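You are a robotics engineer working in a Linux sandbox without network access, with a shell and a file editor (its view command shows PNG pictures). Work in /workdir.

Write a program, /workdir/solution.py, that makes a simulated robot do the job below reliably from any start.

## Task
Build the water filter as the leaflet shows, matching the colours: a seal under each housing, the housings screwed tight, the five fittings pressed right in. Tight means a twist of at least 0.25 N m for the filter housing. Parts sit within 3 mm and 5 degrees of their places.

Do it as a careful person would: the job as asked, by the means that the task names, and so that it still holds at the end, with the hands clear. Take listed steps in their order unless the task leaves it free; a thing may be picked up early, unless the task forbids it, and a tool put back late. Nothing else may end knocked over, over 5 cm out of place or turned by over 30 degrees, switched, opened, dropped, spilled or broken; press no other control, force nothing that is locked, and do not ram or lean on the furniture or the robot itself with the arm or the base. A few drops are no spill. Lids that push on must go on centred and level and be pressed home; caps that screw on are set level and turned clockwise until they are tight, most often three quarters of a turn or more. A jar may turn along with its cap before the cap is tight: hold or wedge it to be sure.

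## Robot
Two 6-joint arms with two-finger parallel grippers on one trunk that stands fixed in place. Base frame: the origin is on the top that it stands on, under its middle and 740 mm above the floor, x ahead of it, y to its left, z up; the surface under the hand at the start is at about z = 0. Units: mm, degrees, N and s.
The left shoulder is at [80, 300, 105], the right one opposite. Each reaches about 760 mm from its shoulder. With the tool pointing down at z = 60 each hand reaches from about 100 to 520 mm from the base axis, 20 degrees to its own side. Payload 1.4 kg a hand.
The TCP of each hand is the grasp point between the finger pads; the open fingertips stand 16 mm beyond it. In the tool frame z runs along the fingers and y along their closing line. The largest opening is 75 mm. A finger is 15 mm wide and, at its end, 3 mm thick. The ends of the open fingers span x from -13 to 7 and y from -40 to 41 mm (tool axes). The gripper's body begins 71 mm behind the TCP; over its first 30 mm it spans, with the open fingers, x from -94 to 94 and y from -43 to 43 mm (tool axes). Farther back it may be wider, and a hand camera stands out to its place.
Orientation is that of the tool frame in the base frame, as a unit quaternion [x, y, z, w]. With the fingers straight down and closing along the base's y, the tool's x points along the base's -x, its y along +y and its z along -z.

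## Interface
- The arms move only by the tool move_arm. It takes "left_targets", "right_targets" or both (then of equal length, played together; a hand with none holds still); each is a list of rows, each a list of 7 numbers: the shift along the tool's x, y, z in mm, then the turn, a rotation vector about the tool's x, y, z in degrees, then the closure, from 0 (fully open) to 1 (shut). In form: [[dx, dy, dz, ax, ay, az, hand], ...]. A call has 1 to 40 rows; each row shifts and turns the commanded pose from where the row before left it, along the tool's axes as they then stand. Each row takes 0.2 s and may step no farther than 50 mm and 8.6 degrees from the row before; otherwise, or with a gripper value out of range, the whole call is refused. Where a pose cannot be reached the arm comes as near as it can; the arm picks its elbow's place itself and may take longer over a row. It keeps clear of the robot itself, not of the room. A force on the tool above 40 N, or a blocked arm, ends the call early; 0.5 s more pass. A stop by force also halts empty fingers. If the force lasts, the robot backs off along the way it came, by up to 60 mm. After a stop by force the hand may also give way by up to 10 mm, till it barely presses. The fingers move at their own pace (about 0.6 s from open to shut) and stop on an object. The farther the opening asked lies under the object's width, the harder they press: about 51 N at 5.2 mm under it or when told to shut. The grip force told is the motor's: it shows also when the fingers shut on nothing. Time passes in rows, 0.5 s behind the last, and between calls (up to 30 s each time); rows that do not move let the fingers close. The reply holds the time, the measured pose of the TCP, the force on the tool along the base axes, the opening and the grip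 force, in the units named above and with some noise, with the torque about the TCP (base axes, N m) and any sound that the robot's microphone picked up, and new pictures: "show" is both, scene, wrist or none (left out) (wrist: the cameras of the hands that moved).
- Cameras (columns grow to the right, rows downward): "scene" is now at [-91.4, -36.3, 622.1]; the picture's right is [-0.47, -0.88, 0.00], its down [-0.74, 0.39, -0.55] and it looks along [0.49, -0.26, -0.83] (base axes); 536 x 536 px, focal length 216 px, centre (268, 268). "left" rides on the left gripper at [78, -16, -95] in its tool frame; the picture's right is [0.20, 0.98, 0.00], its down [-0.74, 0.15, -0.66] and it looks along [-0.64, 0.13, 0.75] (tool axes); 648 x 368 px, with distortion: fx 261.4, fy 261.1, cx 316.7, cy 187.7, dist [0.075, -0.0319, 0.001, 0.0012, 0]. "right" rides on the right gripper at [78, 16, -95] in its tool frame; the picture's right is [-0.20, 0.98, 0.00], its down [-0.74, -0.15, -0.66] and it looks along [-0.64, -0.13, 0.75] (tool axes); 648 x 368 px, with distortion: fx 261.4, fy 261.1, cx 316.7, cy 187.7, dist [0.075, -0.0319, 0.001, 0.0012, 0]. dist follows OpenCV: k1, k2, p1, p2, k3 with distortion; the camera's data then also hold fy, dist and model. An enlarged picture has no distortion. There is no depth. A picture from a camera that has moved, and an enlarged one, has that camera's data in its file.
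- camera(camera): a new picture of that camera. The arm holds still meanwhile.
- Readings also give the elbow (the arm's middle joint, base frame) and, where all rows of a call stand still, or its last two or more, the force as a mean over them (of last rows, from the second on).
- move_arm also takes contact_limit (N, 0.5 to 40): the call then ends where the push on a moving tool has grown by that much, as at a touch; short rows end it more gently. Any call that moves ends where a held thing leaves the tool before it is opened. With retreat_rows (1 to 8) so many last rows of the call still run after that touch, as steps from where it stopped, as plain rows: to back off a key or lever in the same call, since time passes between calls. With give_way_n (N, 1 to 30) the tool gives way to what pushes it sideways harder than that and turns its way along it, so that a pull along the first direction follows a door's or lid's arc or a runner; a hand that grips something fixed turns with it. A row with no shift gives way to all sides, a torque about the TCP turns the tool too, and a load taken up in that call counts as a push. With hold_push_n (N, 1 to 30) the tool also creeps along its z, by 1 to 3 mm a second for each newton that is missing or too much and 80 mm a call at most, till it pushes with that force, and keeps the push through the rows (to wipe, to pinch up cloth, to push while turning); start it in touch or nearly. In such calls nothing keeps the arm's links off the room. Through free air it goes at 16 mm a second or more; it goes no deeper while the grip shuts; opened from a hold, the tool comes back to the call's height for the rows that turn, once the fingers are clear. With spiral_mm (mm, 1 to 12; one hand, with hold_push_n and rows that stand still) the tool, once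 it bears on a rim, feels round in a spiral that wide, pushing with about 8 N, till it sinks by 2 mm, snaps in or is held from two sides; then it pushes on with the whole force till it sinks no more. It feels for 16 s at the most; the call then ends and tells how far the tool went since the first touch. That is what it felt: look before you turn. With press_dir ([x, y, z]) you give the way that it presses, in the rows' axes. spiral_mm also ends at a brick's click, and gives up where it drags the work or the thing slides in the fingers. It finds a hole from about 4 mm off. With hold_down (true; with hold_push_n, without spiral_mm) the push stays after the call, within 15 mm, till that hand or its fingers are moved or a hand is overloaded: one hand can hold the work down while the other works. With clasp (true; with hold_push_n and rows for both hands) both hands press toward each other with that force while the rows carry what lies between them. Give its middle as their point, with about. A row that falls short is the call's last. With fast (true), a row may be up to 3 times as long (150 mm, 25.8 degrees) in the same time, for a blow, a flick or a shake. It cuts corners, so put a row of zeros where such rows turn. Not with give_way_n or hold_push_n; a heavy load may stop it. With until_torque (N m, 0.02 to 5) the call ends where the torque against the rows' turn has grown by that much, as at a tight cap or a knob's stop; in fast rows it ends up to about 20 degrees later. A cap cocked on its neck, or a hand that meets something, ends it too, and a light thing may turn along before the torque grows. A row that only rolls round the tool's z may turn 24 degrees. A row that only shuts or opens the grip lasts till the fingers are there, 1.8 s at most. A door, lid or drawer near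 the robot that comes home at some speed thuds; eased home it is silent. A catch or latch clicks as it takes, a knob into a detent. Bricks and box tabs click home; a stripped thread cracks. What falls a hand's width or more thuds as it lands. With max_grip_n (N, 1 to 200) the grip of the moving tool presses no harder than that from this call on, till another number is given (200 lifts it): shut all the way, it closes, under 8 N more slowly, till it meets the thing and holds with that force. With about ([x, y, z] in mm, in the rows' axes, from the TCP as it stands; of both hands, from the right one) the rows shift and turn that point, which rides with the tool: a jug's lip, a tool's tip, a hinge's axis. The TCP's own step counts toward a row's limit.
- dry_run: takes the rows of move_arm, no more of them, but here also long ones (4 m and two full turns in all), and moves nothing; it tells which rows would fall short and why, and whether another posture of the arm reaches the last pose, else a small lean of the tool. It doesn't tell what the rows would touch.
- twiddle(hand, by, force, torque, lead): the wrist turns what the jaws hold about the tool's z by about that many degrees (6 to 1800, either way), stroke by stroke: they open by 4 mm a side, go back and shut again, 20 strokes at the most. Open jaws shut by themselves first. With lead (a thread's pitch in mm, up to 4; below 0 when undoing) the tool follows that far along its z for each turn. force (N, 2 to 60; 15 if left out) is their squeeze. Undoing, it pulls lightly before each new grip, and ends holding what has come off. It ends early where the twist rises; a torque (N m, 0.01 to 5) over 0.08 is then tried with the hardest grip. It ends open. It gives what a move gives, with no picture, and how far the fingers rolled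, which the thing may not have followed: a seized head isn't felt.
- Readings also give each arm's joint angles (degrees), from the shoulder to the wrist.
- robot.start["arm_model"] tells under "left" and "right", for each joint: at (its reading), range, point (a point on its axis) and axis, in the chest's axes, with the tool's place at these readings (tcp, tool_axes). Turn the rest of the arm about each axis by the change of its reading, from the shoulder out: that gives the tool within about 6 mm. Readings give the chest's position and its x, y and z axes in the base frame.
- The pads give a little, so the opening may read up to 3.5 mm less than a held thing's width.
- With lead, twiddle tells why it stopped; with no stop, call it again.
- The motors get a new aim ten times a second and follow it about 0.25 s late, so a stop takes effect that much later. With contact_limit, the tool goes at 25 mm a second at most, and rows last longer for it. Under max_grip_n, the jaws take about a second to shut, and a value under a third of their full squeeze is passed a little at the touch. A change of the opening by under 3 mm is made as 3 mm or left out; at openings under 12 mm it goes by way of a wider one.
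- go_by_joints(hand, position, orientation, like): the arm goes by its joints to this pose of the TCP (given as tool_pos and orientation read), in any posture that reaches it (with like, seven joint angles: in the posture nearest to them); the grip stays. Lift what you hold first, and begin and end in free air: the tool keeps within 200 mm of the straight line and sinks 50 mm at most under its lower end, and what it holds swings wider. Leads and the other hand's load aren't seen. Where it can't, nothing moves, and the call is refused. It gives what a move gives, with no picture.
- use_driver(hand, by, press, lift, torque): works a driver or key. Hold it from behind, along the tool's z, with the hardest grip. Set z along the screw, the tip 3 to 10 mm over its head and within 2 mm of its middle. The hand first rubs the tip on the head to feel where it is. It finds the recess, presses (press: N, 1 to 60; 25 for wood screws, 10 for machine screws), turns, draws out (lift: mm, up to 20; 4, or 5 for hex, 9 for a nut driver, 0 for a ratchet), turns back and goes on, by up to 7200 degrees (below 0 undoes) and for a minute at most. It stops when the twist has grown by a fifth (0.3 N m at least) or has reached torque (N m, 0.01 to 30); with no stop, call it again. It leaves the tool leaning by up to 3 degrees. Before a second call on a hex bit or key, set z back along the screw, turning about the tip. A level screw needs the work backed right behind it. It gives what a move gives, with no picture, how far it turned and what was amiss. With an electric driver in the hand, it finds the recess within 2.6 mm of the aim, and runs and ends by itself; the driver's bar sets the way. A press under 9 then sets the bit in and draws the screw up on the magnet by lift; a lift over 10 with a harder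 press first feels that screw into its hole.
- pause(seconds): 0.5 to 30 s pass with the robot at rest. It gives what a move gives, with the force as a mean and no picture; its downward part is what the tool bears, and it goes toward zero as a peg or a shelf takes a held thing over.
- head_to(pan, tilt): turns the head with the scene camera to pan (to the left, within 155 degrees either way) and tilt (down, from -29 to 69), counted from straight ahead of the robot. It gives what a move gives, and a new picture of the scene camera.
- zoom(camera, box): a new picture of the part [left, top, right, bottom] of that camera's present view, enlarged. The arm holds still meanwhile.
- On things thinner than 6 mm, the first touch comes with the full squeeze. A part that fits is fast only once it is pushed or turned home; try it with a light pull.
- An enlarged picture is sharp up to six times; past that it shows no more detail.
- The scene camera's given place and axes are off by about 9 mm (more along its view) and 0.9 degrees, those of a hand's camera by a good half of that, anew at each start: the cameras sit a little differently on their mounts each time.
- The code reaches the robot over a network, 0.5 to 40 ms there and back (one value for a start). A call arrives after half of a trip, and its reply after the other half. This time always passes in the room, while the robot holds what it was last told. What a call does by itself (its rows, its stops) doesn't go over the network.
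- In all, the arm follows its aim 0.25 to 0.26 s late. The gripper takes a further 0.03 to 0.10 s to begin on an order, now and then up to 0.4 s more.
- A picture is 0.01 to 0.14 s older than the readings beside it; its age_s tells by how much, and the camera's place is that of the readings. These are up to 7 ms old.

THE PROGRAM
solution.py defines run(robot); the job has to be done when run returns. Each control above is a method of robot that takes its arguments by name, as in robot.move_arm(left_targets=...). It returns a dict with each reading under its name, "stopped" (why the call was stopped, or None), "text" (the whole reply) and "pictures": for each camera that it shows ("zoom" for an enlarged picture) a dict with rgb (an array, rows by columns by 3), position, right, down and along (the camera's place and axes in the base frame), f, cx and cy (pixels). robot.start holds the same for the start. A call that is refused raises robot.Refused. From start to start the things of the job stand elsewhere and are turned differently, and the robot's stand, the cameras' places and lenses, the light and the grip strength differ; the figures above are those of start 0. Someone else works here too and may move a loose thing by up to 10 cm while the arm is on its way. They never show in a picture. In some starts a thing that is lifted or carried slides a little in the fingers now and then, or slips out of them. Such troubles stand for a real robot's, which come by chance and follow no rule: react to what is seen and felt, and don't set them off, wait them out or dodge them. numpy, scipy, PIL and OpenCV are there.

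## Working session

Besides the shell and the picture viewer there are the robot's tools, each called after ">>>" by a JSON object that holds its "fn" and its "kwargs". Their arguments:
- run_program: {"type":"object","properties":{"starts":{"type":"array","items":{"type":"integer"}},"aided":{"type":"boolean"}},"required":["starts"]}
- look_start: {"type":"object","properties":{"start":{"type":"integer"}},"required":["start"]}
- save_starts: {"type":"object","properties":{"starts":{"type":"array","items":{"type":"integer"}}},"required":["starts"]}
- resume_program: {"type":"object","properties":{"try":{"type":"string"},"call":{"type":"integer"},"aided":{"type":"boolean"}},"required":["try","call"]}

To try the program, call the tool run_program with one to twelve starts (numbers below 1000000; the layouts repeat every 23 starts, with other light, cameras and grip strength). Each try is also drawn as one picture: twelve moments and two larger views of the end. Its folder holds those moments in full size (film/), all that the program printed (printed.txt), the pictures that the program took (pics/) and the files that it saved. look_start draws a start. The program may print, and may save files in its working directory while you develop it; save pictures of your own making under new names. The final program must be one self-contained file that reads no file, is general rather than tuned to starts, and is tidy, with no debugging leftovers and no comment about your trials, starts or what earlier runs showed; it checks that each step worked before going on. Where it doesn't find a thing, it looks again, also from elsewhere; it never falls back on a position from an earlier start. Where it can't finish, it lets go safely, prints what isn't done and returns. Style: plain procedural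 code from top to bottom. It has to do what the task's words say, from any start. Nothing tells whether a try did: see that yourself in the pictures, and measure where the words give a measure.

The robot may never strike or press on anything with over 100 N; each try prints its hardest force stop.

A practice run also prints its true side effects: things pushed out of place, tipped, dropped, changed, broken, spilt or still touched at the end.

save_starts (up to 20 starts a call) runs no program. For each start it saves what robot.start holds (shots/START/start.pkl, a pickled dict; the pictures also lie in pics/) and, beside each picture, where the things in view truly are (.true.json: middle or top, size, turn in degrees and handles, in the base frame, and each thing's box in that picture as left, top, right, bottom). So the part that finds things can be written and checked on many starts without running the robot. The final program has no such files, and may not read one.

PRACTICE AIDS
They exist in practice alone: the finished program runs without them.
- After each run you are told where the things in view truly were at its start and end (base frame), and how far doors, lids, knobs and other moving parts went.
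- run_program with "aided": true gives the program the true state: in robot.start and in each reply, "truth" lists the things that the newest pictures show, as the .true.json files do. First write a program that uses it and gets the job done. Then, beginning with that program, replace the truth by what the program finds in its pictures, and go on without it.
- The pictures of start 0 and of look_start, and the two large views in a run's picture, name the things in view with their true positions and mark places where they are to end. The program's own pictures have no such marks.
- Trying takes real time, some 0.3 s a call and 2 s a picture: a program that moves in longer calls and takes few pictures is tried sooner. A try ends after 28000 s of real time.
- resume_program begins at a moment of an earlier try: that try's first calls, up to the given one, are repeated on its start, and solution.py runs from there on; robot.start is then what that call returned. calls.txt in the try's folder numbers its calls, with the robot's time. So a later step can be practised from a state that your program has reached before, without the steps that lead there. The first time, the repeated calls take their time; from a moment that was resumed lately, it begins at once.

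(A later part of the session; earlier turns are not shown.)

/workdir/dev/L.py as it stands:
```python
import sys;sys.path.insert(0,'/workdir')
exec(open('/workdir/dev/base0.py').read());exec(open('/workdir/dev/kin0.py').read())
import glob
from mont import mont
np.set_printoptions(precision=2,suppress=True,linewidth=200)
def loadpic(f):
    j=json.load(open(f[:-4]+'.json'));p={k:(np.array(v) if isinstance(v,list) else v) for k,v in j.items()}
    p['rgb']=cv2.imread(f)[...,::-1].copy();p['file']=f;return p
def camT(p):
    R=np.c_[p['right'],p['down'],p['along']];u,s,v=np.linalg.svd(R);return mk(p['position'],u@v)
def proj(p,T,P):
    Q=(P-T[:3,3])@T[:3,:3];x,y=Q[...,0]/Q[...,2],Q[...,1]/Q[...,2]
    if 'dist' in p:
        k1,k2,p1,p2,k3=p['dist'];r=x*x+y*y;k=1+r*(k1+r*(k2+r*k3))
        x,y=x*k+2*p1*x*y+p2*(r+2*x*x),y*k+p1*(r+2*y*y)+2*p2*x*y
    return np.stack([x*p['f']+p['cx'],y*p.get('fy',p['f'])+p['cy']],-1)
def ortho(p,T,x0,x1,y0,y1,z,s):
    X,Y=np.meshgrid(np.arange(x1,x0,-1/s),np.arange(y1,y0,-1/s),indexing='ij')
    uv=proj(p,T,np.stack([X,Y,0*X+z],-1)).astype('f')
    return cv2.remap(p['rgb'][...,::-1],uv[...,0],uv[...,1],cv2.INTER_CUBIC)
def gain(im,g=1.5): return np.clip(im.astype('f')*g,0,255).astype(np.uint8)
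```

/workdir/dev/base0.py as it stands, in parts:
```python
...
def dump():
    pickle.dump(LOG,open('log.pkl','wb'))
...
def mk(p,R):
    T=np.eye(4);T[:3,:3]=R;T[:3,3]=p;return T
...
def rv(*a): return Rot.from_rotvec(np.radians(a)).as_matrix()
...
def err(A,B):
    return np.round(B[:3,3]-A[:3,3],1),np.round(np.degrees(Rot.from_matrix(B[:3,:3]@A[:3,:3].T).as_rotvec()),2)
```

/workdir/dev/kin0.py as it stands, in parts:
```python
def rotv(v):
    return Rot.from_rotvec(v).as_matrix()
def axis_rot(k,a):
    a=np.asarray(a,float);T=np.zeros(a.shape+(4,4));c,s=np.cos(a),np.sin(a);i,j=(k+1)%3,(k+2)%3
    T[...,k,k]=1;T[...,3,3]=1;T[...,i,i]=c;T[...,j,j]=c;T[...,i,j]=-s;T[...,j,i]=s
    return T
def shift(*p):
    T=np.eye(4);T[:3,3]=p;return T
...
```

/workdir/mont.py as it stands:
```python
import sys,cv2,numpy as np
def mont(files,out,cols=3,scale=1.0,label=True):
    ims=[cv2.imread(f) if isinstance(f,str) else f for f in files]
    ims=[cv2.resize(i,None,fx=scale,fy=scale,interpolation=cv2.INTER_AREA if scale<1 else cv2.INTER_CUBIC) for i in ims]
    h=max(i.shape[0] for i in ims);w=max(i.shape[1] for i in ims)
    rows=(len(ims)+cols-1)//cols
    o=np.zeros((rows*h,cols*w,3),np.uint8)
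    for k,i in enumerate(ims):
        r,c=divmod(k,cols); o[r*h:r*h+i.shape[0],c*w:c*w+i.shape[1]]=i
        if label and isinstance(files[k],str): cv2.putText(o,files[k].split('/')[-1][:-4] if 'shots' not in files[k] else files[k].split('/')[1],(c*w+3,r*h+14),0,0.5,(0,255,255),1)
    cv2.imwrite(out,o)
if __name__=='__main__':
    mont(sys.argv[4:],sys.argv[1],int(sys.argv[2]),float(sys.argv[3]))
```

View /tmp/a.png

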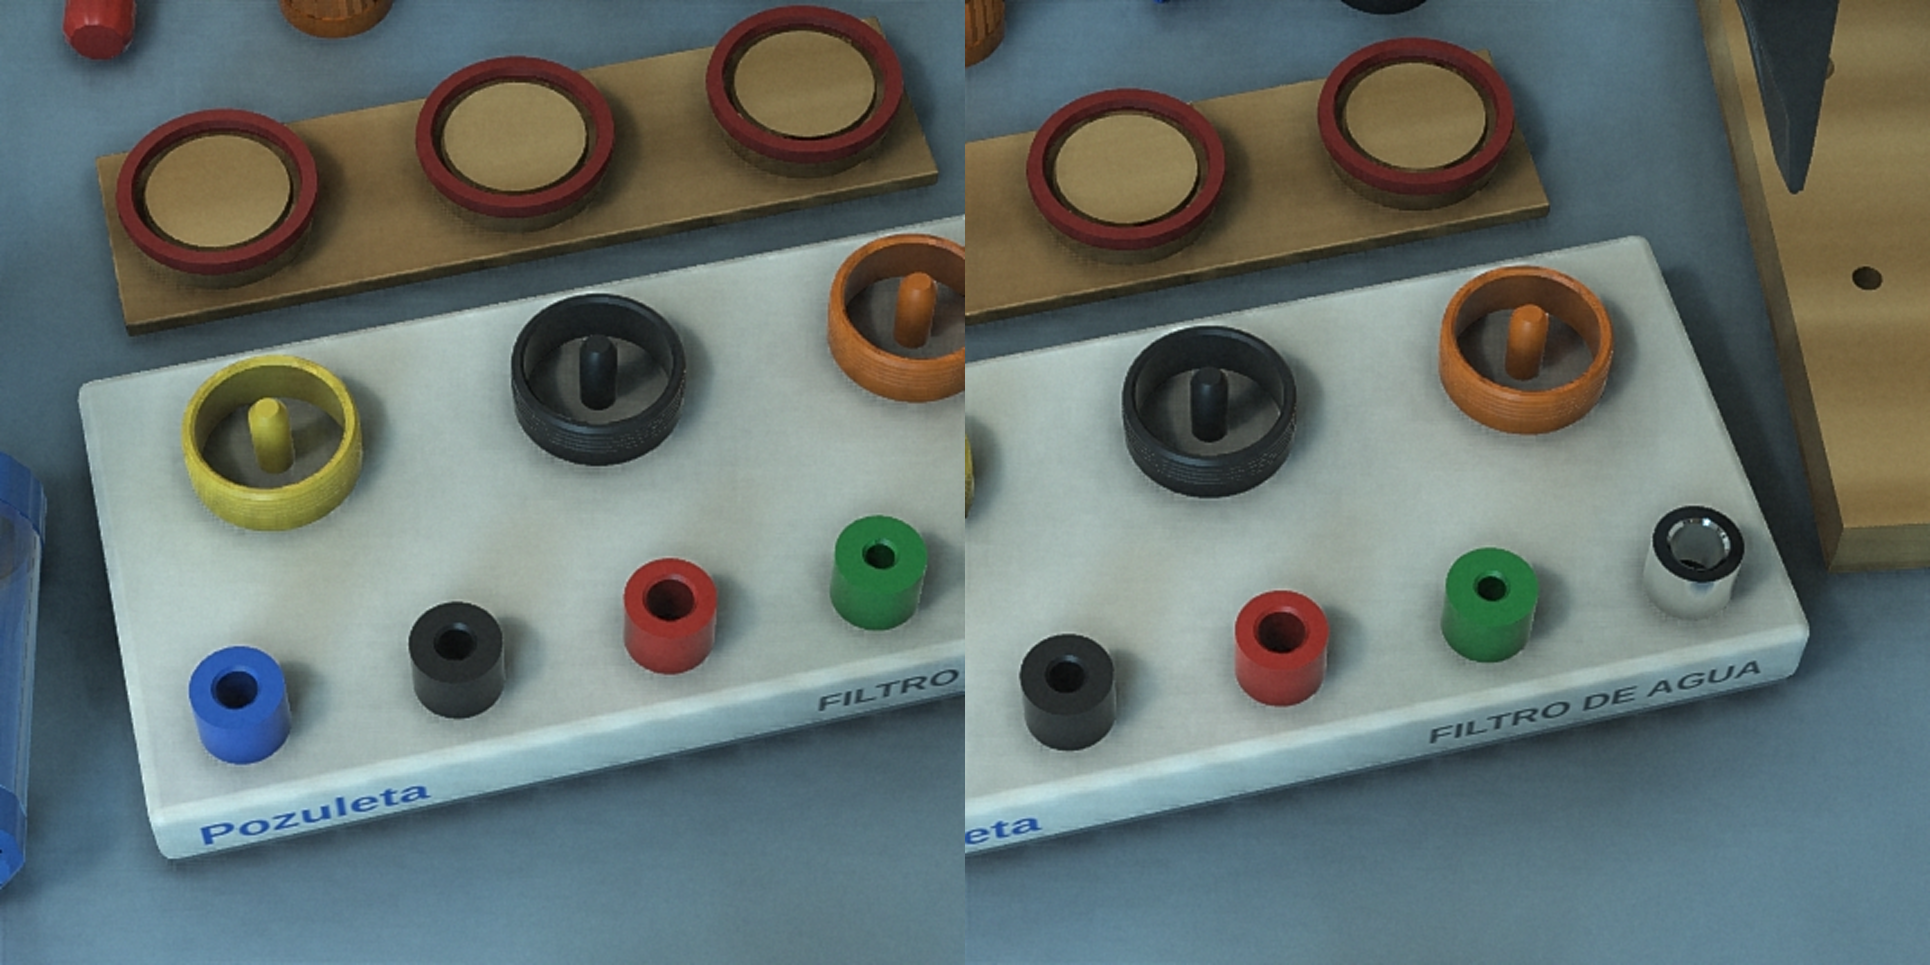

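View /tmp/b.png

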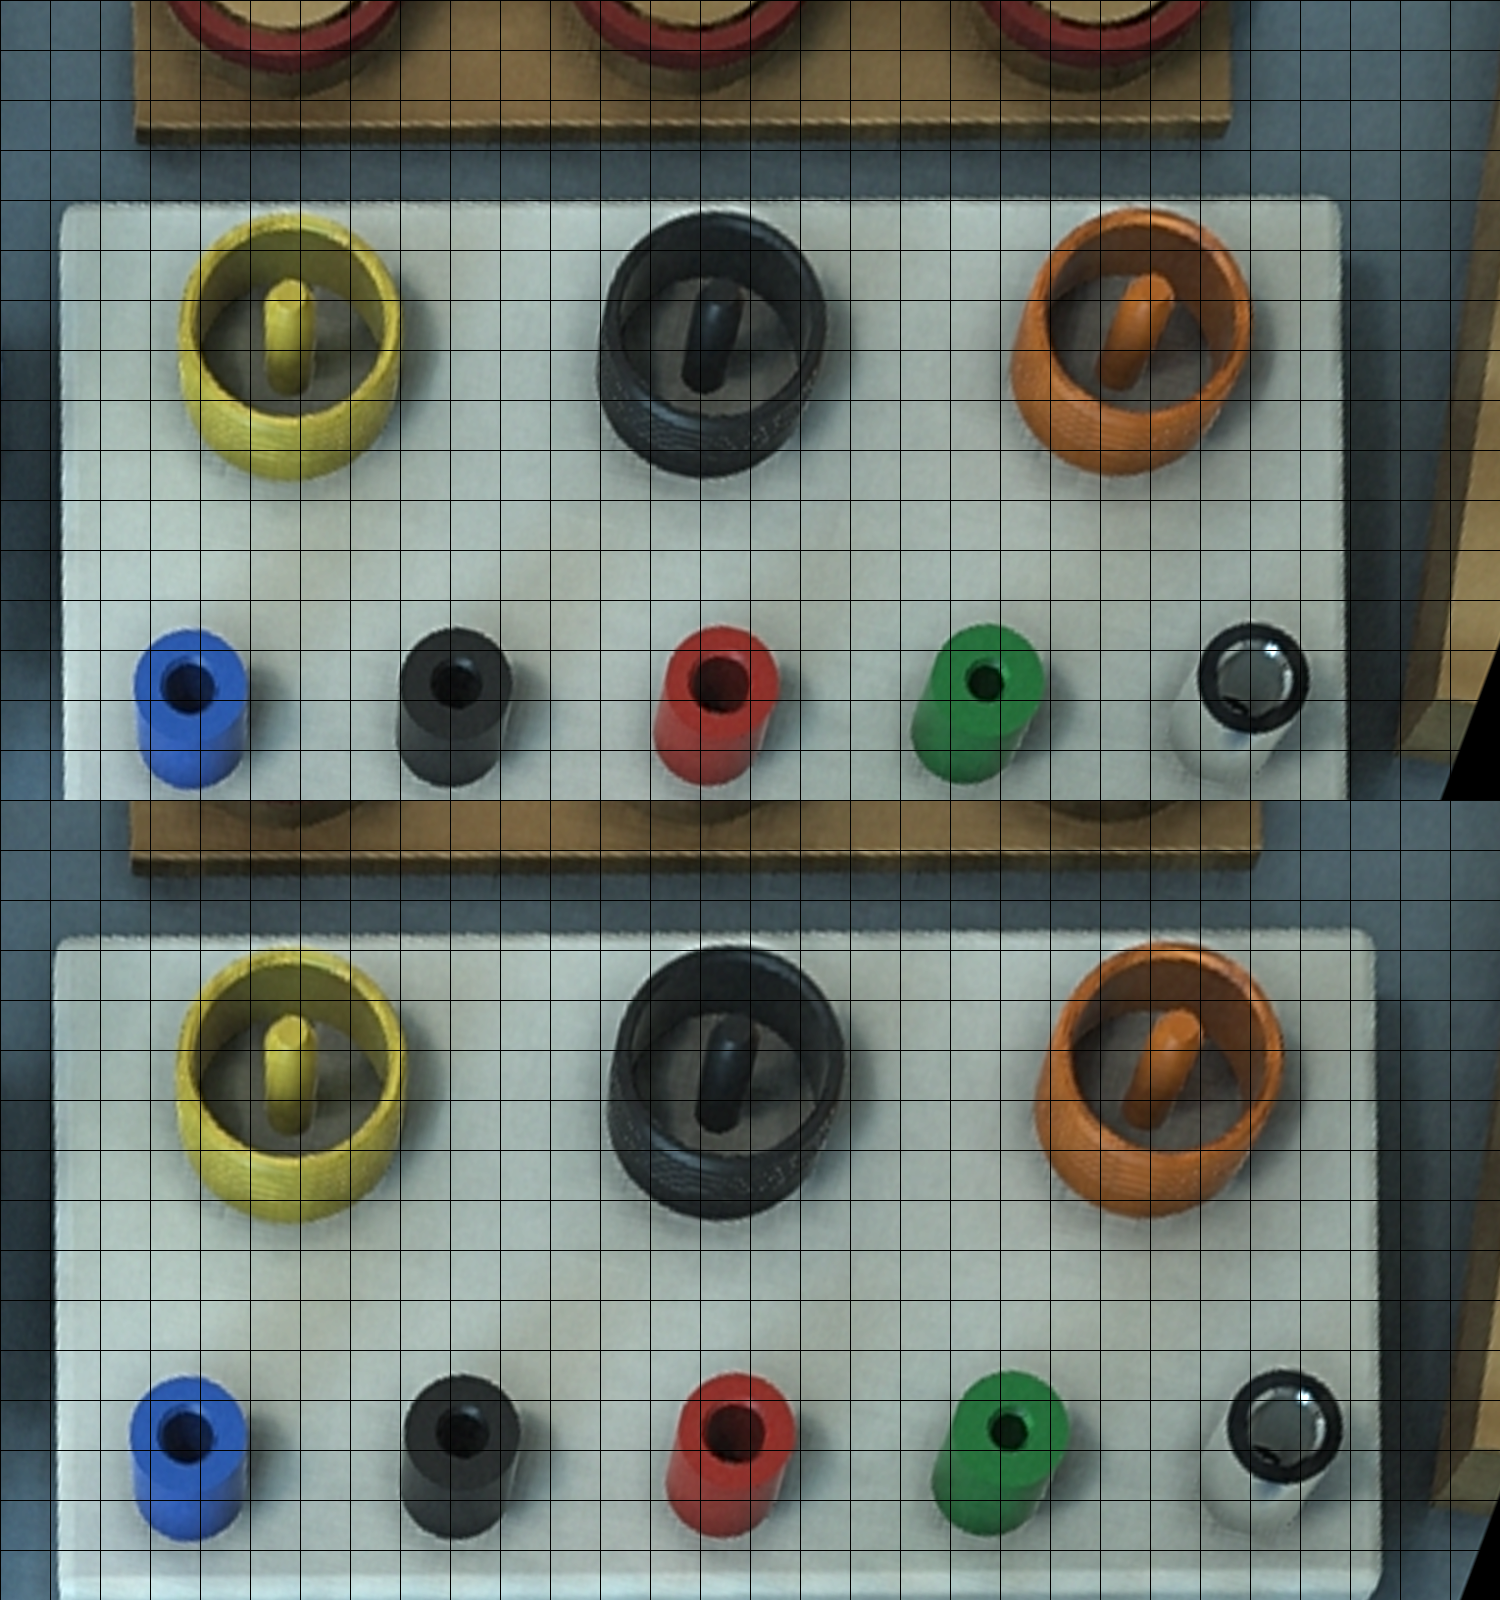

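```bash
cd /workdir; cat > dev/vis0.py <<'E'
def unit(v): return v/np.maximum(np.linalg.norm(v,axis=-1,keepdims=True),1e-12)
def inv(T):
    S=np.zeros_like(T);R=np.swapaxes(T[...,:3,:3],-1,-2);S[...,:3,:3]=R;S[...,:3,3]=-(R@T[...,:3,3:])[...,0];S[...,3,3]=1;return S
def apply(T,P): return P@T[:3,:3].T+T[:3,3]
def twist(v): return mk(v[:3],rotv(v[3:]))
def untwist(T): return np.r_[T[:3,3],Rot.from_matrix(T[:3,:3]).as_rotvec()]
def lathe(profile,colour,T=np.eye(4),n=32):
    a=np.arange(n+1)*2*np.pi/n;p=np.array(profile,float)
    V=np.stack([p[:,:1]*np.cos(a),p[:,:1]*np.sin(a),p[:,1:]+0*a],-1)
    F=np.stack([V[:-1,:-1],V[:-1,1:],V[1:,1:],V[1:,:-1]],2).reshape(-1,4,3)
    return apply(T,F),[colour]*len(F)
def block(lo,hi,colour):
    F,c=lathe([(0,0),(1,0),(1,1),(0,1)],colour,axis_rot(2,np.pi/4),4)
    F[...,:2]=F[...,:2]/2**.5+.5
    return F*(np.array(hi)-lo)+lo,c
def mesh(*pieces):
    F=np.concatenate([p[0] for p in pieces]);col=np.array(sum([p[1] for p in pieces],[]))
    N=unit(np.cross(F[:,2]-F[:,0],F[:,3]-F[:,1]))
    key=np.round(F*50+.123).astype(int);seen={};E=[]
    for i in range(len(F)):
        for k in range(4):
            a,b=key[i,k].tobytes(),key[i,(k+1)%4].tobytes()
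            if a==b: continue
            if (b,a) in seen: E.append((i,k,seen.pop((b,a))))
            else: seen[a,b]=i
    i,k,j=np.array(E).T
    return dict(F=F,N=N,col=col,i=i,j=j,k=k,A=F[i,k],B=F[i,(k+1)%4],sharp=((N[i]*N[j]).sum(1)<.75)|(col[i]!=col[j]))
def hidden(Q,F,gap=.4):
    """Which of the points Q lie behind the faces F (camera frame)."""
    N=np.cross(F[:,2]-F[:,0],F[:,3]-F[:,1]);d=(N*F[:,0]).sum(1);F,N,d=F[d<0],N[d<0],d[d<0]
    q=(Q*(1-gap/np.linalg.norm(Q,axis=1,keepdims=True)))
    hit=q@N.T<d
    for k in range(4): hit&=q@np.cross(F[:,k],F[:,(k+1)%4]).T<=0
    return hit.any(1)
def pinhole(p):
    q=dict(p)
    if 'dist' in p:
        K=np.array([[p['f'],0,p['cx']-.5],[0,p['fy'],p['cy']-.5],[0,0,1]]);K2=K.copy();K2[1,1]=p['f']
        mx,my=cv2.initUndistortRectifyMap(K,np.array(p['dist'],float),None,K2,p['rgb'].shape[1::-1],cv2.CV_32FC1)
        q['rgb']=cv2.remap(p['rgb'],mx,my,cv2.INTER_CUBIC,borderMode=cv2.BORDER_REPLICATE);del q['dist'],q['fy']
    q['c']=np.array([p['cx']-.5,p['cy']-.5]);q['T']=camT(p)
    q['img']=cv2.GaussianBlur(q['rgb'].astype('f'),(0,0),.7)
    return q
def pix(p,Q): return Q[...,:2]/Q[...,2:]*p['f']+p['c']
def contour(m,T,p,step=4,others=()):
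    c=inv(T)[:3,3];f=((c-m['F'][:,0])*m['N']).sum(1)>0;fi,fj=f[m['i']],f[m['j']]
    e=np.nonzero((fi!=fj)|(fi&m['sharp']))[0]
    A,B=apply(T,m['A'][e]),apply(T,m['B'][e]);ok=(A[:,2]>15)&(B[:,2]>15);e,A,B=e[ok],A[ok],B[ok]
    L=np.minimum(np.linalg.norm(pix(p,A)-pix(p,B),axis=1),2000);S=np.cumsum(L)
    if not len(S): S=np.zeros(1)
    s=np.arange(step/2,S[-1],step);k=np.searchsorted(S,s);t=1-(S[k]-s)/L[k];e=e[k]
    Q=A[k]+t[:,None]*(B[k]-A[k]);uv=pix(p,Q);d=unit(pix(p,B[k])-pix(p,A[k]))
    n=np.stack([-d[:,1],d[:,0]],1)*np.where(fi[e],1,-1)[:,None]
    ok=((uv>4)&(uv<np.array(p['rgb'].shape[1::-1])-5)).all(1)
    ok[ok]=~hidden(Q[ok],np.concatenate([apply(T,m['F']),*others]))
    return dict(P=apply(inv(T),Q[ok]),n=n[ok],e=e[ok],t=t[ok],rim=(fi!=fj)[e][ok],col=np.where(fi,m['col'][m['i']],m['col'][m['j']])[e][ok])
def across(img,uv,n,s):
    X=(uv[:,None]+n[:,None]*s[:,None]).astype('f');t=(n[:,None,::-1]*[1,-1]).astype('f')
    return sum(cv2.remap(img,X+k*t,None,cv2.INTER_LINEAR,borderMode=cv2.BORDER_REPLICATE) for k in(-1,0,1))/3
def edges(p,uv,n,R):
    h=max(.5,R/16);s=np.arange(-R-2*h,R+2.1*h,h);v=across(p['img'],uv,n,s)
    g=np.linalg.norm(v[:,2:]-v[:,:-2],axis=2)/(2*h);s=s[1:-1]
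    peak=(g[:,1:-1]>=g[:,:-2])&(g[:,1:-1]>g[:,2:])
    k=(np.sqrt(g[:,1:-1])*peak*np.exp(-(s[1:-1]/R)**2)).argmax(1)+1;r=np.arange(len(k))
    a,b,c=g[r,k-1],g[r,k],g[r,k+1]
    return s[k]+h*np.clip(.5*(a-c)/np.minimum(a-2*b+c,-1e-6),-1,1),np.clip((b-1.5)/8,0,1)*peak[r,k-1]
def jac(p,T,P,n):
    Q=apply(T,P);g=np.c_[n,-(n*Q[:,:2]).sum(1)/Q[:,2]]*p['f']/Q[:,2:]@T[:3,:3]
    return np.c_[g,np.cross(P,g)]
def track(m,T,p,radii,others=(),step=4):
    for R in radii:
        c=contour(m,T,p,step,others);P,n=c['P'],c['n']
        if len(P)<10: return T,None
        uv=pix(p,apply(T,P));o,w=edges(p,uv,n,R);d=(uv*n).sum(1)+o
        for it in range(5):
            r=d-(pix(p,apply(T,P))*n).sum(1);J=jac(p,T,P,n);W=w/(1+(r/max(.4,R/5))**2)**2
            T=T@twist(np.linalg.solve((J.T*W)@J+np.diag([.05]*3+[300]*3),(J.T*W)@r))
    c.update(d=d,w=w,r=r,W=W);return T,c
def draw(p,m,T,c=None,z=2,g=1.4):
    im=cv2.resize(gain(p['rgb'][...,::-1],g),None,fx=z,fy=z,interpolation=cv2.INTER_CUBIC)
    if c is None: c=contour(m,T,p,2)
    for k,u in enumerate((pix(p,apply(T,c['P']))+.5)*z-.5):
        cv2.circle(im,tuple(np.round(u).astype(int)),1 if z>1 else 0,(0,255,255) if 'W' not in c or c['W'][k]>.15 else (255,0,255),-1)
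    return im
E
cat >> dev/L.py <<'E'
exec(open('/workdir/dev/vis0.py').read())
E
cat > dev/fitbase.py <<'E'
exec(open('dev/L.py').read())
D=dict(top=26,ny=32,nr=22.5,ni=19.5,nh=44,pitch=87,sy=-42,sr=11.5,sh=42,sp=55,pr=5,ph=53,h0=5.5,h1=5,h2=6.3,h3=4,h4=8,hx=135,hy=68)
def base(D):
    g=type('g',(),D);t=g.top
    P=[block([-g.hx,-g.hy,0],[g.hx,g.hy,t],'white')]
    for k,c in enumerate(['yellow','black','orange']):
        S=shift((k-1)*g.pitch,g.ny,0)
        P+=[lathe([(g.ni,t),(g.nr,t),(g.nr,g.nh),(g.ni,g.nh),(g.ni,t)],c,S),lathe([(0,t),(g.pr,t),(g.pr,g.ph-3),(g.pr-2,g.ph),(0,g.ph)],c,S,16)]
    for k,c in enumerate(['blue','black','red','green','chrome']):
        r=D['h%d'%k];P+=[lathe([(r,t),(g.sr,t),(g.sr,g.sh),(r,g.sh),(r,t)],c,shift((k-2)*g.sp,g.sy,0))]
    return mesh(*P)
B=mk([293,-115,0],rv(0,0,-90))
if __name__=='__main__':
    m=base(D);ims=[]
    for f in ['006_zoom','007_zoom','009_right','014_right','039_right','051_right']:
        p=pinhole(loadpic(f'runs/006_start1/pics/{f}.png'));T=inv(p['T'])@B
        ims.append(draw(p,m,T,z=1));t=time.time();T,c=track(m,T,p,[30,20,12,8,5,3,2]);print(time.time()-t,err(p['T'],B@inv(T)))
        ims.append(draw(p,m,T,c,z=1))
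    mont(ims,'/tmp/a.png',4,.8)
E
python3 dev/fitbase.py
```

```text
0.06906962394714355 (array([-32. ,   3.6, -20.2]), array([-0.38, -3.45, -0.62]))
0.06041073799133301 (array([-29.4,   1.8, -12.1]), array([-0.12, -2.9 , -0.45]))
0.03673958778381348 (array([18. , 25. , 15.3]), array([-5.23,  3.51, -1.63]))
0.03907656669616699 (array([18.2,  2.9,  3.4]), array([-2.1 ,  2.81, -1.75]))
0.03982400894165039 (array([ 5. , -2.9, -2.4]), array([ 0.09, -1.03, -0.47]))
0.03795289993286133 (array([ 10.6,   8.7, -10.2]), array([-3.24,  1.27, -1.64]))
```

View /tmp/a.png

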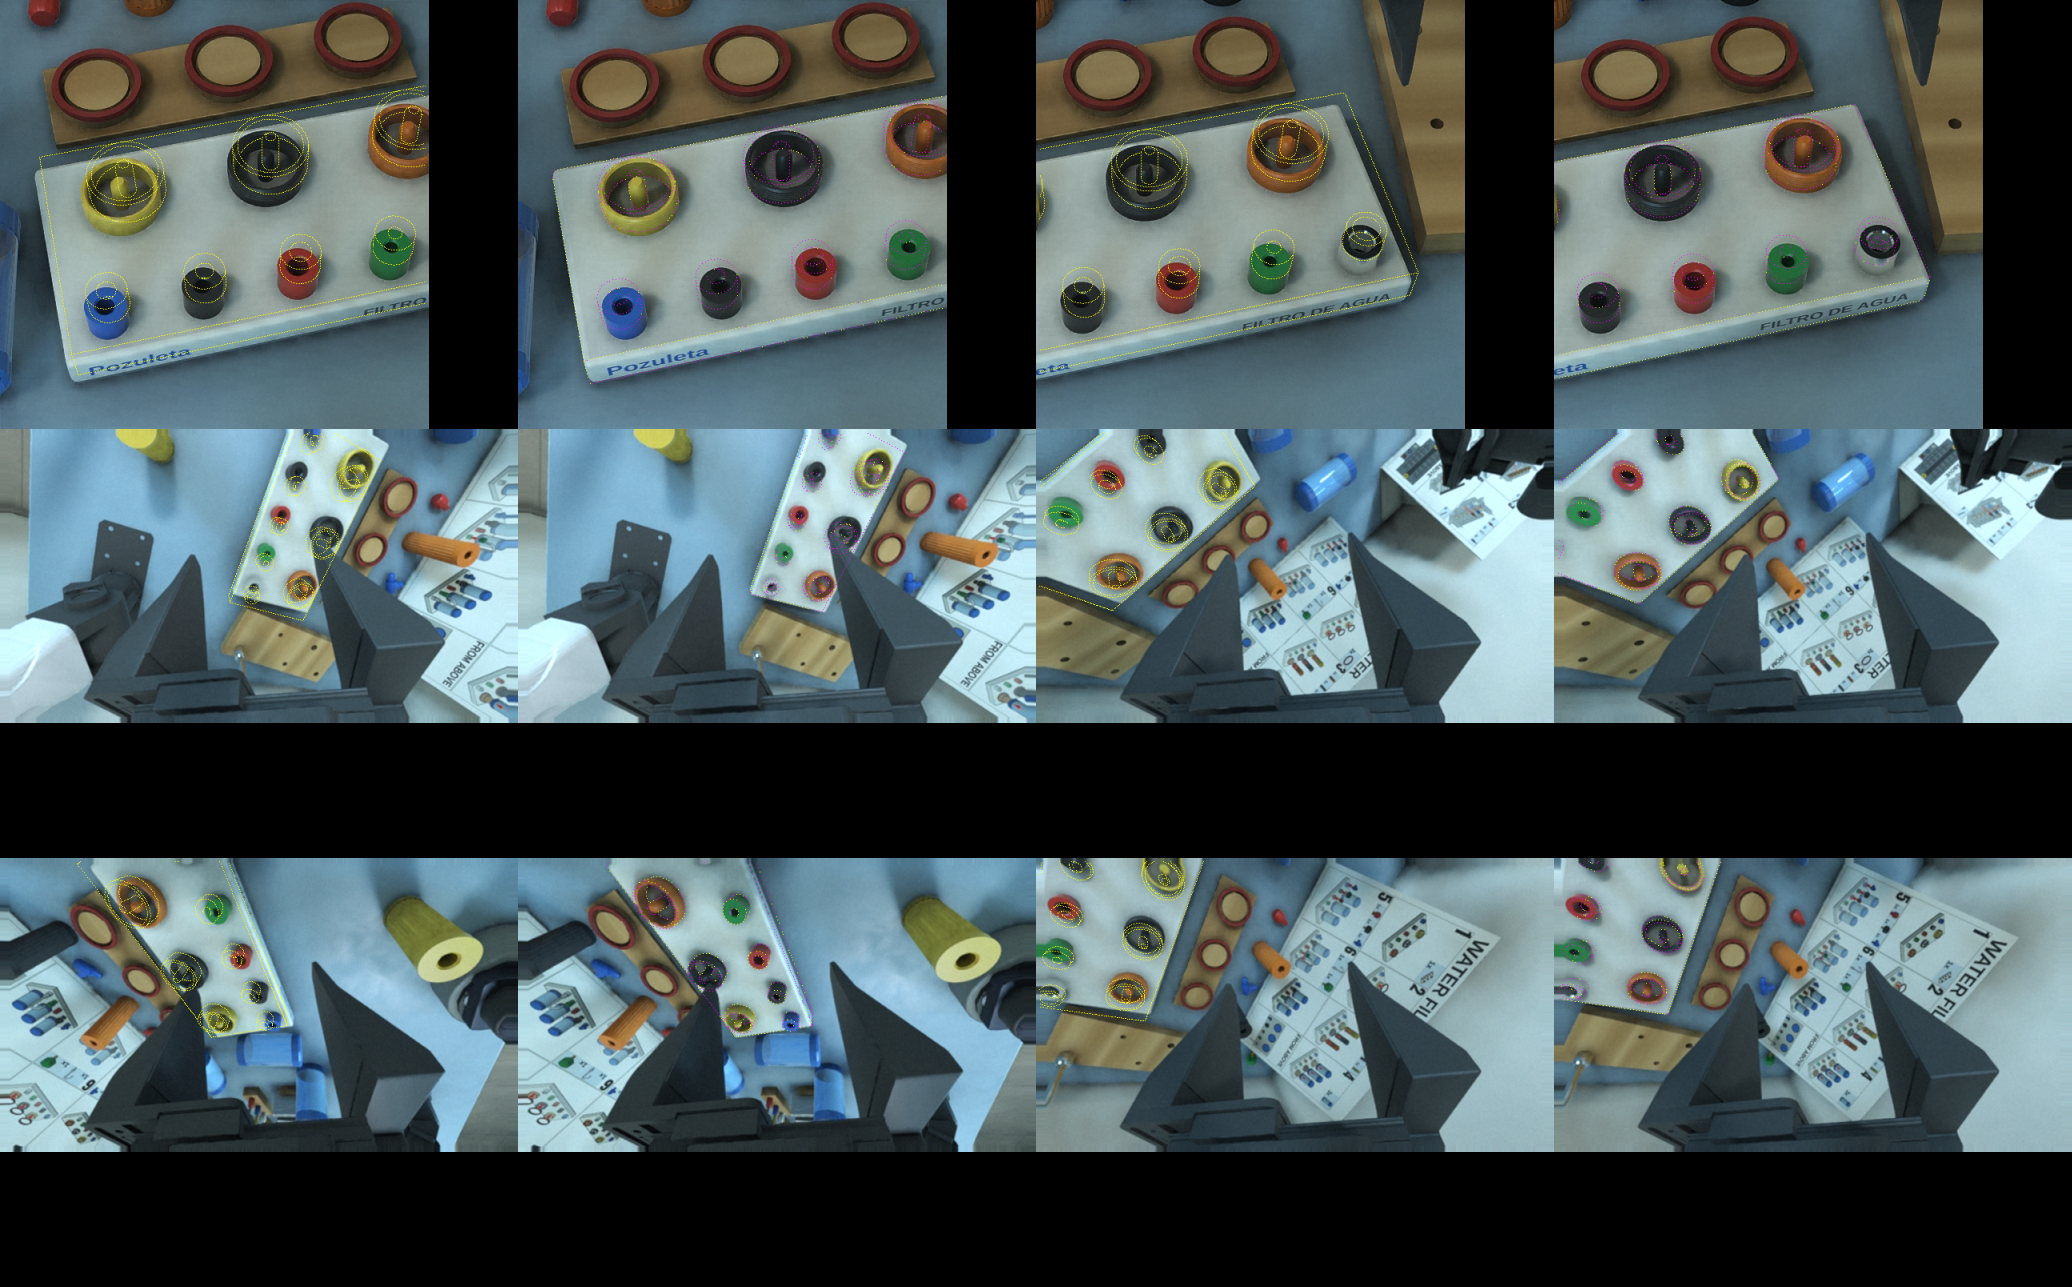

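```bash
cd /workdir; cat > dev/ba.py <<'E'
def bundle(build,D,views,free,radii,prior=.3,others=None,verbose=True):
    """views: list of [pic,T]; refines dims D and the poses."""
    for R in radii:
        m=build(D);dm=[build({**D,k:D[k]+.01}) for k in free]
        K=len(free);S=np.eye(K)*prior;b=np.zeros(K);keep=[]
        for v in views:
            p,T=v[:2];ot=v[2] if len(v)>2 else ()
            Rz=R*(v[3] if len(v)>3 else 1)
            T,c=track(m,T,p,[Rz],ot);v[1]=T
            if c is None: continue
            J=jac(p,T,c['P'],c['n']);e,t=c['e'],c['t'][:,None]
            def pts(x): return x['F'][m['i'][e],m['k'][e]]*(1-t)+x['F'][m['i'][e],(m['k'][e]+1)%4]*t
            P0=pts(m);Jd=np.stack([(J[:,:3]*(pts(x)-P0)).sum(1)/.01 for x in dm],1)
            W=c['w']/(1+(c['r']/max(.5,Rz/2.5))**2)**2/(v[3]**2 if len(v)>3 else 1)
            A=(J.T*W)@J+np.diag([.05]*3+[300]*3)*1e-2;Bm=(J.T*W)@Jd;Ai=np.linalg.inv(A);ga=(J.T*W)@c['r']
            S+=(Jd.T*W)@Jd-Bm.T@Ai@Bm;b+=(Jd.T*W)@c['r']-Bm.T@Ai@ga;keep.append((v,Ai,Bm,ga,c))
        x=np.linalg.solve(S,b)
        for v,Ai,Bm,ga,c in keep: v[1]=v[1]@twist(Ai@(ga-Bm@x))
        for k,d in zip(free,x): D[k]+=d
        if verbose: print(R,round(np.mean([np.median(abs(c['r'])) for *_,c in keep]),2),round(np.mean([c['W'].mean() for *_,c in keep]),2),' '.join('%s=%.2f'%(k,D[k]) for k in free))
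    return D
E
cat >> dev/L.py <<'E'
exec(open('/workdir/dev/ba.py').read())
E
cat > /tmp/t.py <<'E'
__name__='x'
exec(open('dev/fitbase.py').read())
D.update(sh=40,top=24,nh=41)
m=base(D);V=[]
for f in sorted(glob.glob('runs/006_start1/pics/0*_*.png')):
    if 'scene' in f or ('zoom' in f and '006_z' not in f and '007_z' not in f): continue
    p=pinhole(loadpic(f));T=inv(p['T'])@B
    c=contour(m,T,p)
    if len(c['P'])<350: continue
    T,c=track(m,T,p,[30,20,12,8,5,3,2])
    if c is None: continue
    print(f[-14:],len(c['P']),round(c['W'].mean(),2),*err(p['T'],B@inv(T)))
    if c['W'].mean()>.2: V.append([p,T])
bundle(base,D,V,[k for k in D if k not in('hx',)],[5,4,4,3,3,3,2,2,2,2,1.5,1.5,1.5])
pickle.dump((D,V),open('/tmp/bv.pkl','wb'))
m=base(D)
mont([draw(p,m,T,track(m,T,p,[2])[1]) for p,T in [V[k] for k in (0,1,4,9)]],'/tmp/a.png',2,.75)
E
python3 /tmp/t.py
```

```text
/000_right.png 509 0.16 [-41.1  16.6  -5.7] [-4.39 -9.26 -3.25]
s/006_zoom.png 1352 0.28 [-36.8   5.3 -37.9] [-0.46 -4.51 -0.68]
s/007_zoom.png 1181 0.21 [-25.4   3.7 -18.7] [-0.32 -2.89 -0.56]
/009_right.png 664 0.22 [14.6 25.7 10.1] [-5.44  2.8  -1.75]
/010_right.png 704 0.32 [16.7 -6.3 -3.7] [-0.72  3.05 -1.04]
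/014_right.png 700 0.33 [17.   2.3  0.7] [-2.    2.57 -1.71]
/016_right.png 559 0.33 [27.6 -3.5 -3.8] [-0.79  5.32 -1.05]
/020_right.png 706 0.27 [14.9 -0.9 -5.6] [ 0.29  3.77 -0.87]
/022_right.png 702 0.32 [17.2 -5.5 -3.4] [-0.84  3.08 -1.08]
/027_right.png 627 0.31 [15.2  1.2 -4.2] [-0.44  2.58 -0.96]
/029_right.png 626 0.27 [-0.7  0.2  1.8] [-0.81  0.26 -1.23]
/032_right.png 672 0.25 [26.1  3.5 -6. ] [-1.93  4.99  0.15]
/033_right.png 757 0.29 [ 13.7 -11.7  -7.1] [ 1.44  2.41 -0.27]
/035_right.png 731 0.22 [ 8.6  3.  -1.2] [-2.13  1.9  -1.45]
/036_right.png 425 0.39 [22.3 -4.5 -1.4] [ 0.3   5.42 -1.  ]
/039_right.png 704 0.28 [ 5.  -2.8 -3.9] [ 0.05 -0.98 -0.52]
/040_right.png 770 0.34 [ 7.9  1.9 -1. ] [-1.26 -0.37 -0.88]
/045_right.png 606 0.31 [  4.3  -2.8 -12.6] [ 1.03 -0.76 -0.41]
/046_right.png 722 0.25 [ 9.8  1.5 -8.9] [-1.9  -0.26 -2.23]
/048_right.png 571 0.32 [ 10.1   2.  -22. ] [-3.08  1.73 -1.3 ]
/051_right.png 583 0.24 [ 12.5   7.8 -10.7] [-3.06  1.61 -1.58]
/052_right.png 735 0.18 [27.8  4.6 13.2] [-2.02  5.34 -2.25]
/057_right.png 596 0.31 [24.  -3.2 -6.6] [-1.14  5.22 -0.35]
/058_right.png 735 0.21 [39.4 -8.1  1.1] [-0.38  7.59 -1.47]
/062_right.png 665 0.27 [12.1  6.4  0.2] [-2.94  1.75 -1.52]
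/063_right.png 626 0.24 [3.5 2.5 6.3] [-1.23  1.28 -1.22]
/067_right.png 740 0.27 [ 7.9 -2.5 -4.3] [ 0.11 -0.4  -0.54]
/069_right.png 624 0.3 [ 8.8 -2.5  0.1] [-0.86  1.51 -1.06]
/073_right.png 822 0.26 [ 7.7 -0.9 -1.7] [-0.5   1.86 -0.84]
/075_right.png 715 0.28 [ 5.4  1.  -1.6] [-0.54  1.35 -1.05]
s/081_left.png 724 0.18 [34.5  5.3  9.7] [ 0.71  8.21 -3.44]
s/083_left.png 755 0.3 [14.8 -0.7  0.1] [ 0.16  2.87 -2.98]
s/087_left.png 718 0.27 [-55.  -18.7  25.4] [  3.78 -13.99  -3.16]
s/088_left.png 588 0.18 [28.2 -0.2  9.8] [ 0.29  5.78 -3.42]
s/091_left.png 497 0.31 [  3.4  -2.9 -14.5] [ 3.84 -0.13 -1.81]
s/092_left.png 675 0.29 [ 6.1 -4.3 -1.8] [ 1.06 -0.87 -1.28]
s/093_left.png 745 0.3 [ 4.5  0.7 -6.2] [ 0.31 -0.67 -1.78]
s/097_left.png 535 0.29 [ 11.   -1.6 -11.7] [ 0.96  0.98 -3.27]
s/098_left.png 693 0.26 [  5.7  -2.4 -21.5] [-2.57 -1.75 -3.36]
5 0.73 0.45 top=24.37 ny=31.74 nr=22.39 ni=19.66 nh=41.33 pitch=87.12 sy=-42.52 sr=11.49 sh=40.74 sp=54.93 pr=4.82 ph=52.76 h0=5.32 h1=4.82 h2=6.16 h3=3.73 h4=7.91 hy=68.03
4 0.63 0.42 top=24.52 ny=31.60 nr=22.36 ni=19.70 nh=41.39 pitch=87.18 sy=-42.91 sr=11.49 sh=41.23 sp=54.85 pr=4.76 ph=52.16 h0=5.24 h1=4.62 h2=6.06 h3=3.62 h4=7.79 hy=68.01
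4 0.6 0.43 top=24.50 ny=31.49 nr=22.36 ni=19.73 nh=41.34 pitch=87.24 sy=-43.35 sr=11.47 sh=41.74 sp=54.77 pr=4.73 ph=51.32 h0=5.12 h1=4.55 h2=5.97 h3=3.54 h4=7.66 hy=67.99
3 0.55 0.39 top=24.52 ny=31.45 nr=22.39 ni=19.72 nh=41.26 pitch=87.29 sy=-43.69 sr=11.46 sh=42.20 sp=54.69 pr=4.75 ph=50.59 h0=5.02 h1=4.52 h2=5.91 h3=3.58 h4=7.56 hy=67.97
3 0.53 0.4 top=24.58 ny=31.39 nr=22.43 ni=19.71 nh=41.23 pitch=87.34 sy=-44.07 sr=11.42 sh=42.71 sp=54.59 pr=4.77 ph=50.12 h0=5.00 h1=4.50 h2=5.87 h3=3.59 h4=7.41 hy=67.93
3 0.5 0.41 top=24.62 ny=31.29 nr=22.47 ni=19.70 nh=41.17 pitch=87.40 sy=-44.49 sr=11.39 sh=43.15 sp=54.50 pr=4.81 ph=49.70 h0=5.00 h1=4.53 h2=5.89 h3=3.64 h4=7.33 hy=67.86
2 0.46 0.34 top=24.70 ny=31.21 nr=22.51 ni=19.69 nh=41.09 pitch=87.46 sy=-44.77 sr=11.40 sh=43.33 sp=54.44 pr=4.83 ph=49.38 h0=5.00 h1=4.54 h2=5.96 h3=3.68 h4=7.29 hy=67.80
2 0.44 0.36 top=24.75 ny=31.12 nr=22.55 ni=19.67 nh=40.98 pitch=87.51 sy=-45.01 sr=11.41 sh=43.40 sp=54.41 pr=4.86 ph=49.16 h0=5.02 h1=4.58 h2=6.03 h3=3.68 h4=7.23 hy=67.76
2 0.41 0.38 top=24.81 ny=31.04 nr=22.59 ni=19.65 nh=40.87 pitch=87.55 sy=-45.20 sr=11.41 sh=43.44 sp=54.39 pr=4.87 ph=49.01 h0=5.03 h1=4.62 h2=6.07 h3=3.70 h4=7.17 hy=67.72
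2 0.39 0.39 top=24.85 ny=30.98 nr=22.62 ni=19.64 nh=40.76 pitch=87.59 sy=-45.33 sr=11.43 sh=43.40 sp=54.39 pr=4.89 ph=48.92 h0=5.03 h1=4.63 h2=6.09 h3=3.74 h4=7.10 hy=67.69
1.5 0.38 0.39 top=24.89 ny=30.94 nr=22.64 ni=19.63 nh=40.70 pitch=87.62 sy=-45.41 sr=11.44 sh=43.36 sp=54.39 pr=4.90 ph=48.88 h0=5.04 h1=4.63 h2=6.11 h3=3.78 h4=7.08 hy=67.68
1.5 0.37 0.4 top=24.90 ny=30.93 nr=22.66 ni=19.62 nh=40.63 pitch=87.65 sy=-45.46 sr=11.45 sh=43.31 sp=54.40 pr=4.90 ph=48.86 h0=5.05 h1=4.64 h2=6.13 h3=3.80 h4=7.07 hy=67.68
1.5 0.37 0.4 top=24.89 ny=30.92 nr=22.67 ni=19.63 nh=40.57 pitch=87.68 sy=-45.49 sr=11.45 sh=43.25 sp=54.42 pr=4.91 ph=48.85 h0=5.05 h1=4.66 h2=6.13 h3=3.80 h4=7.06 hy=67.69
```

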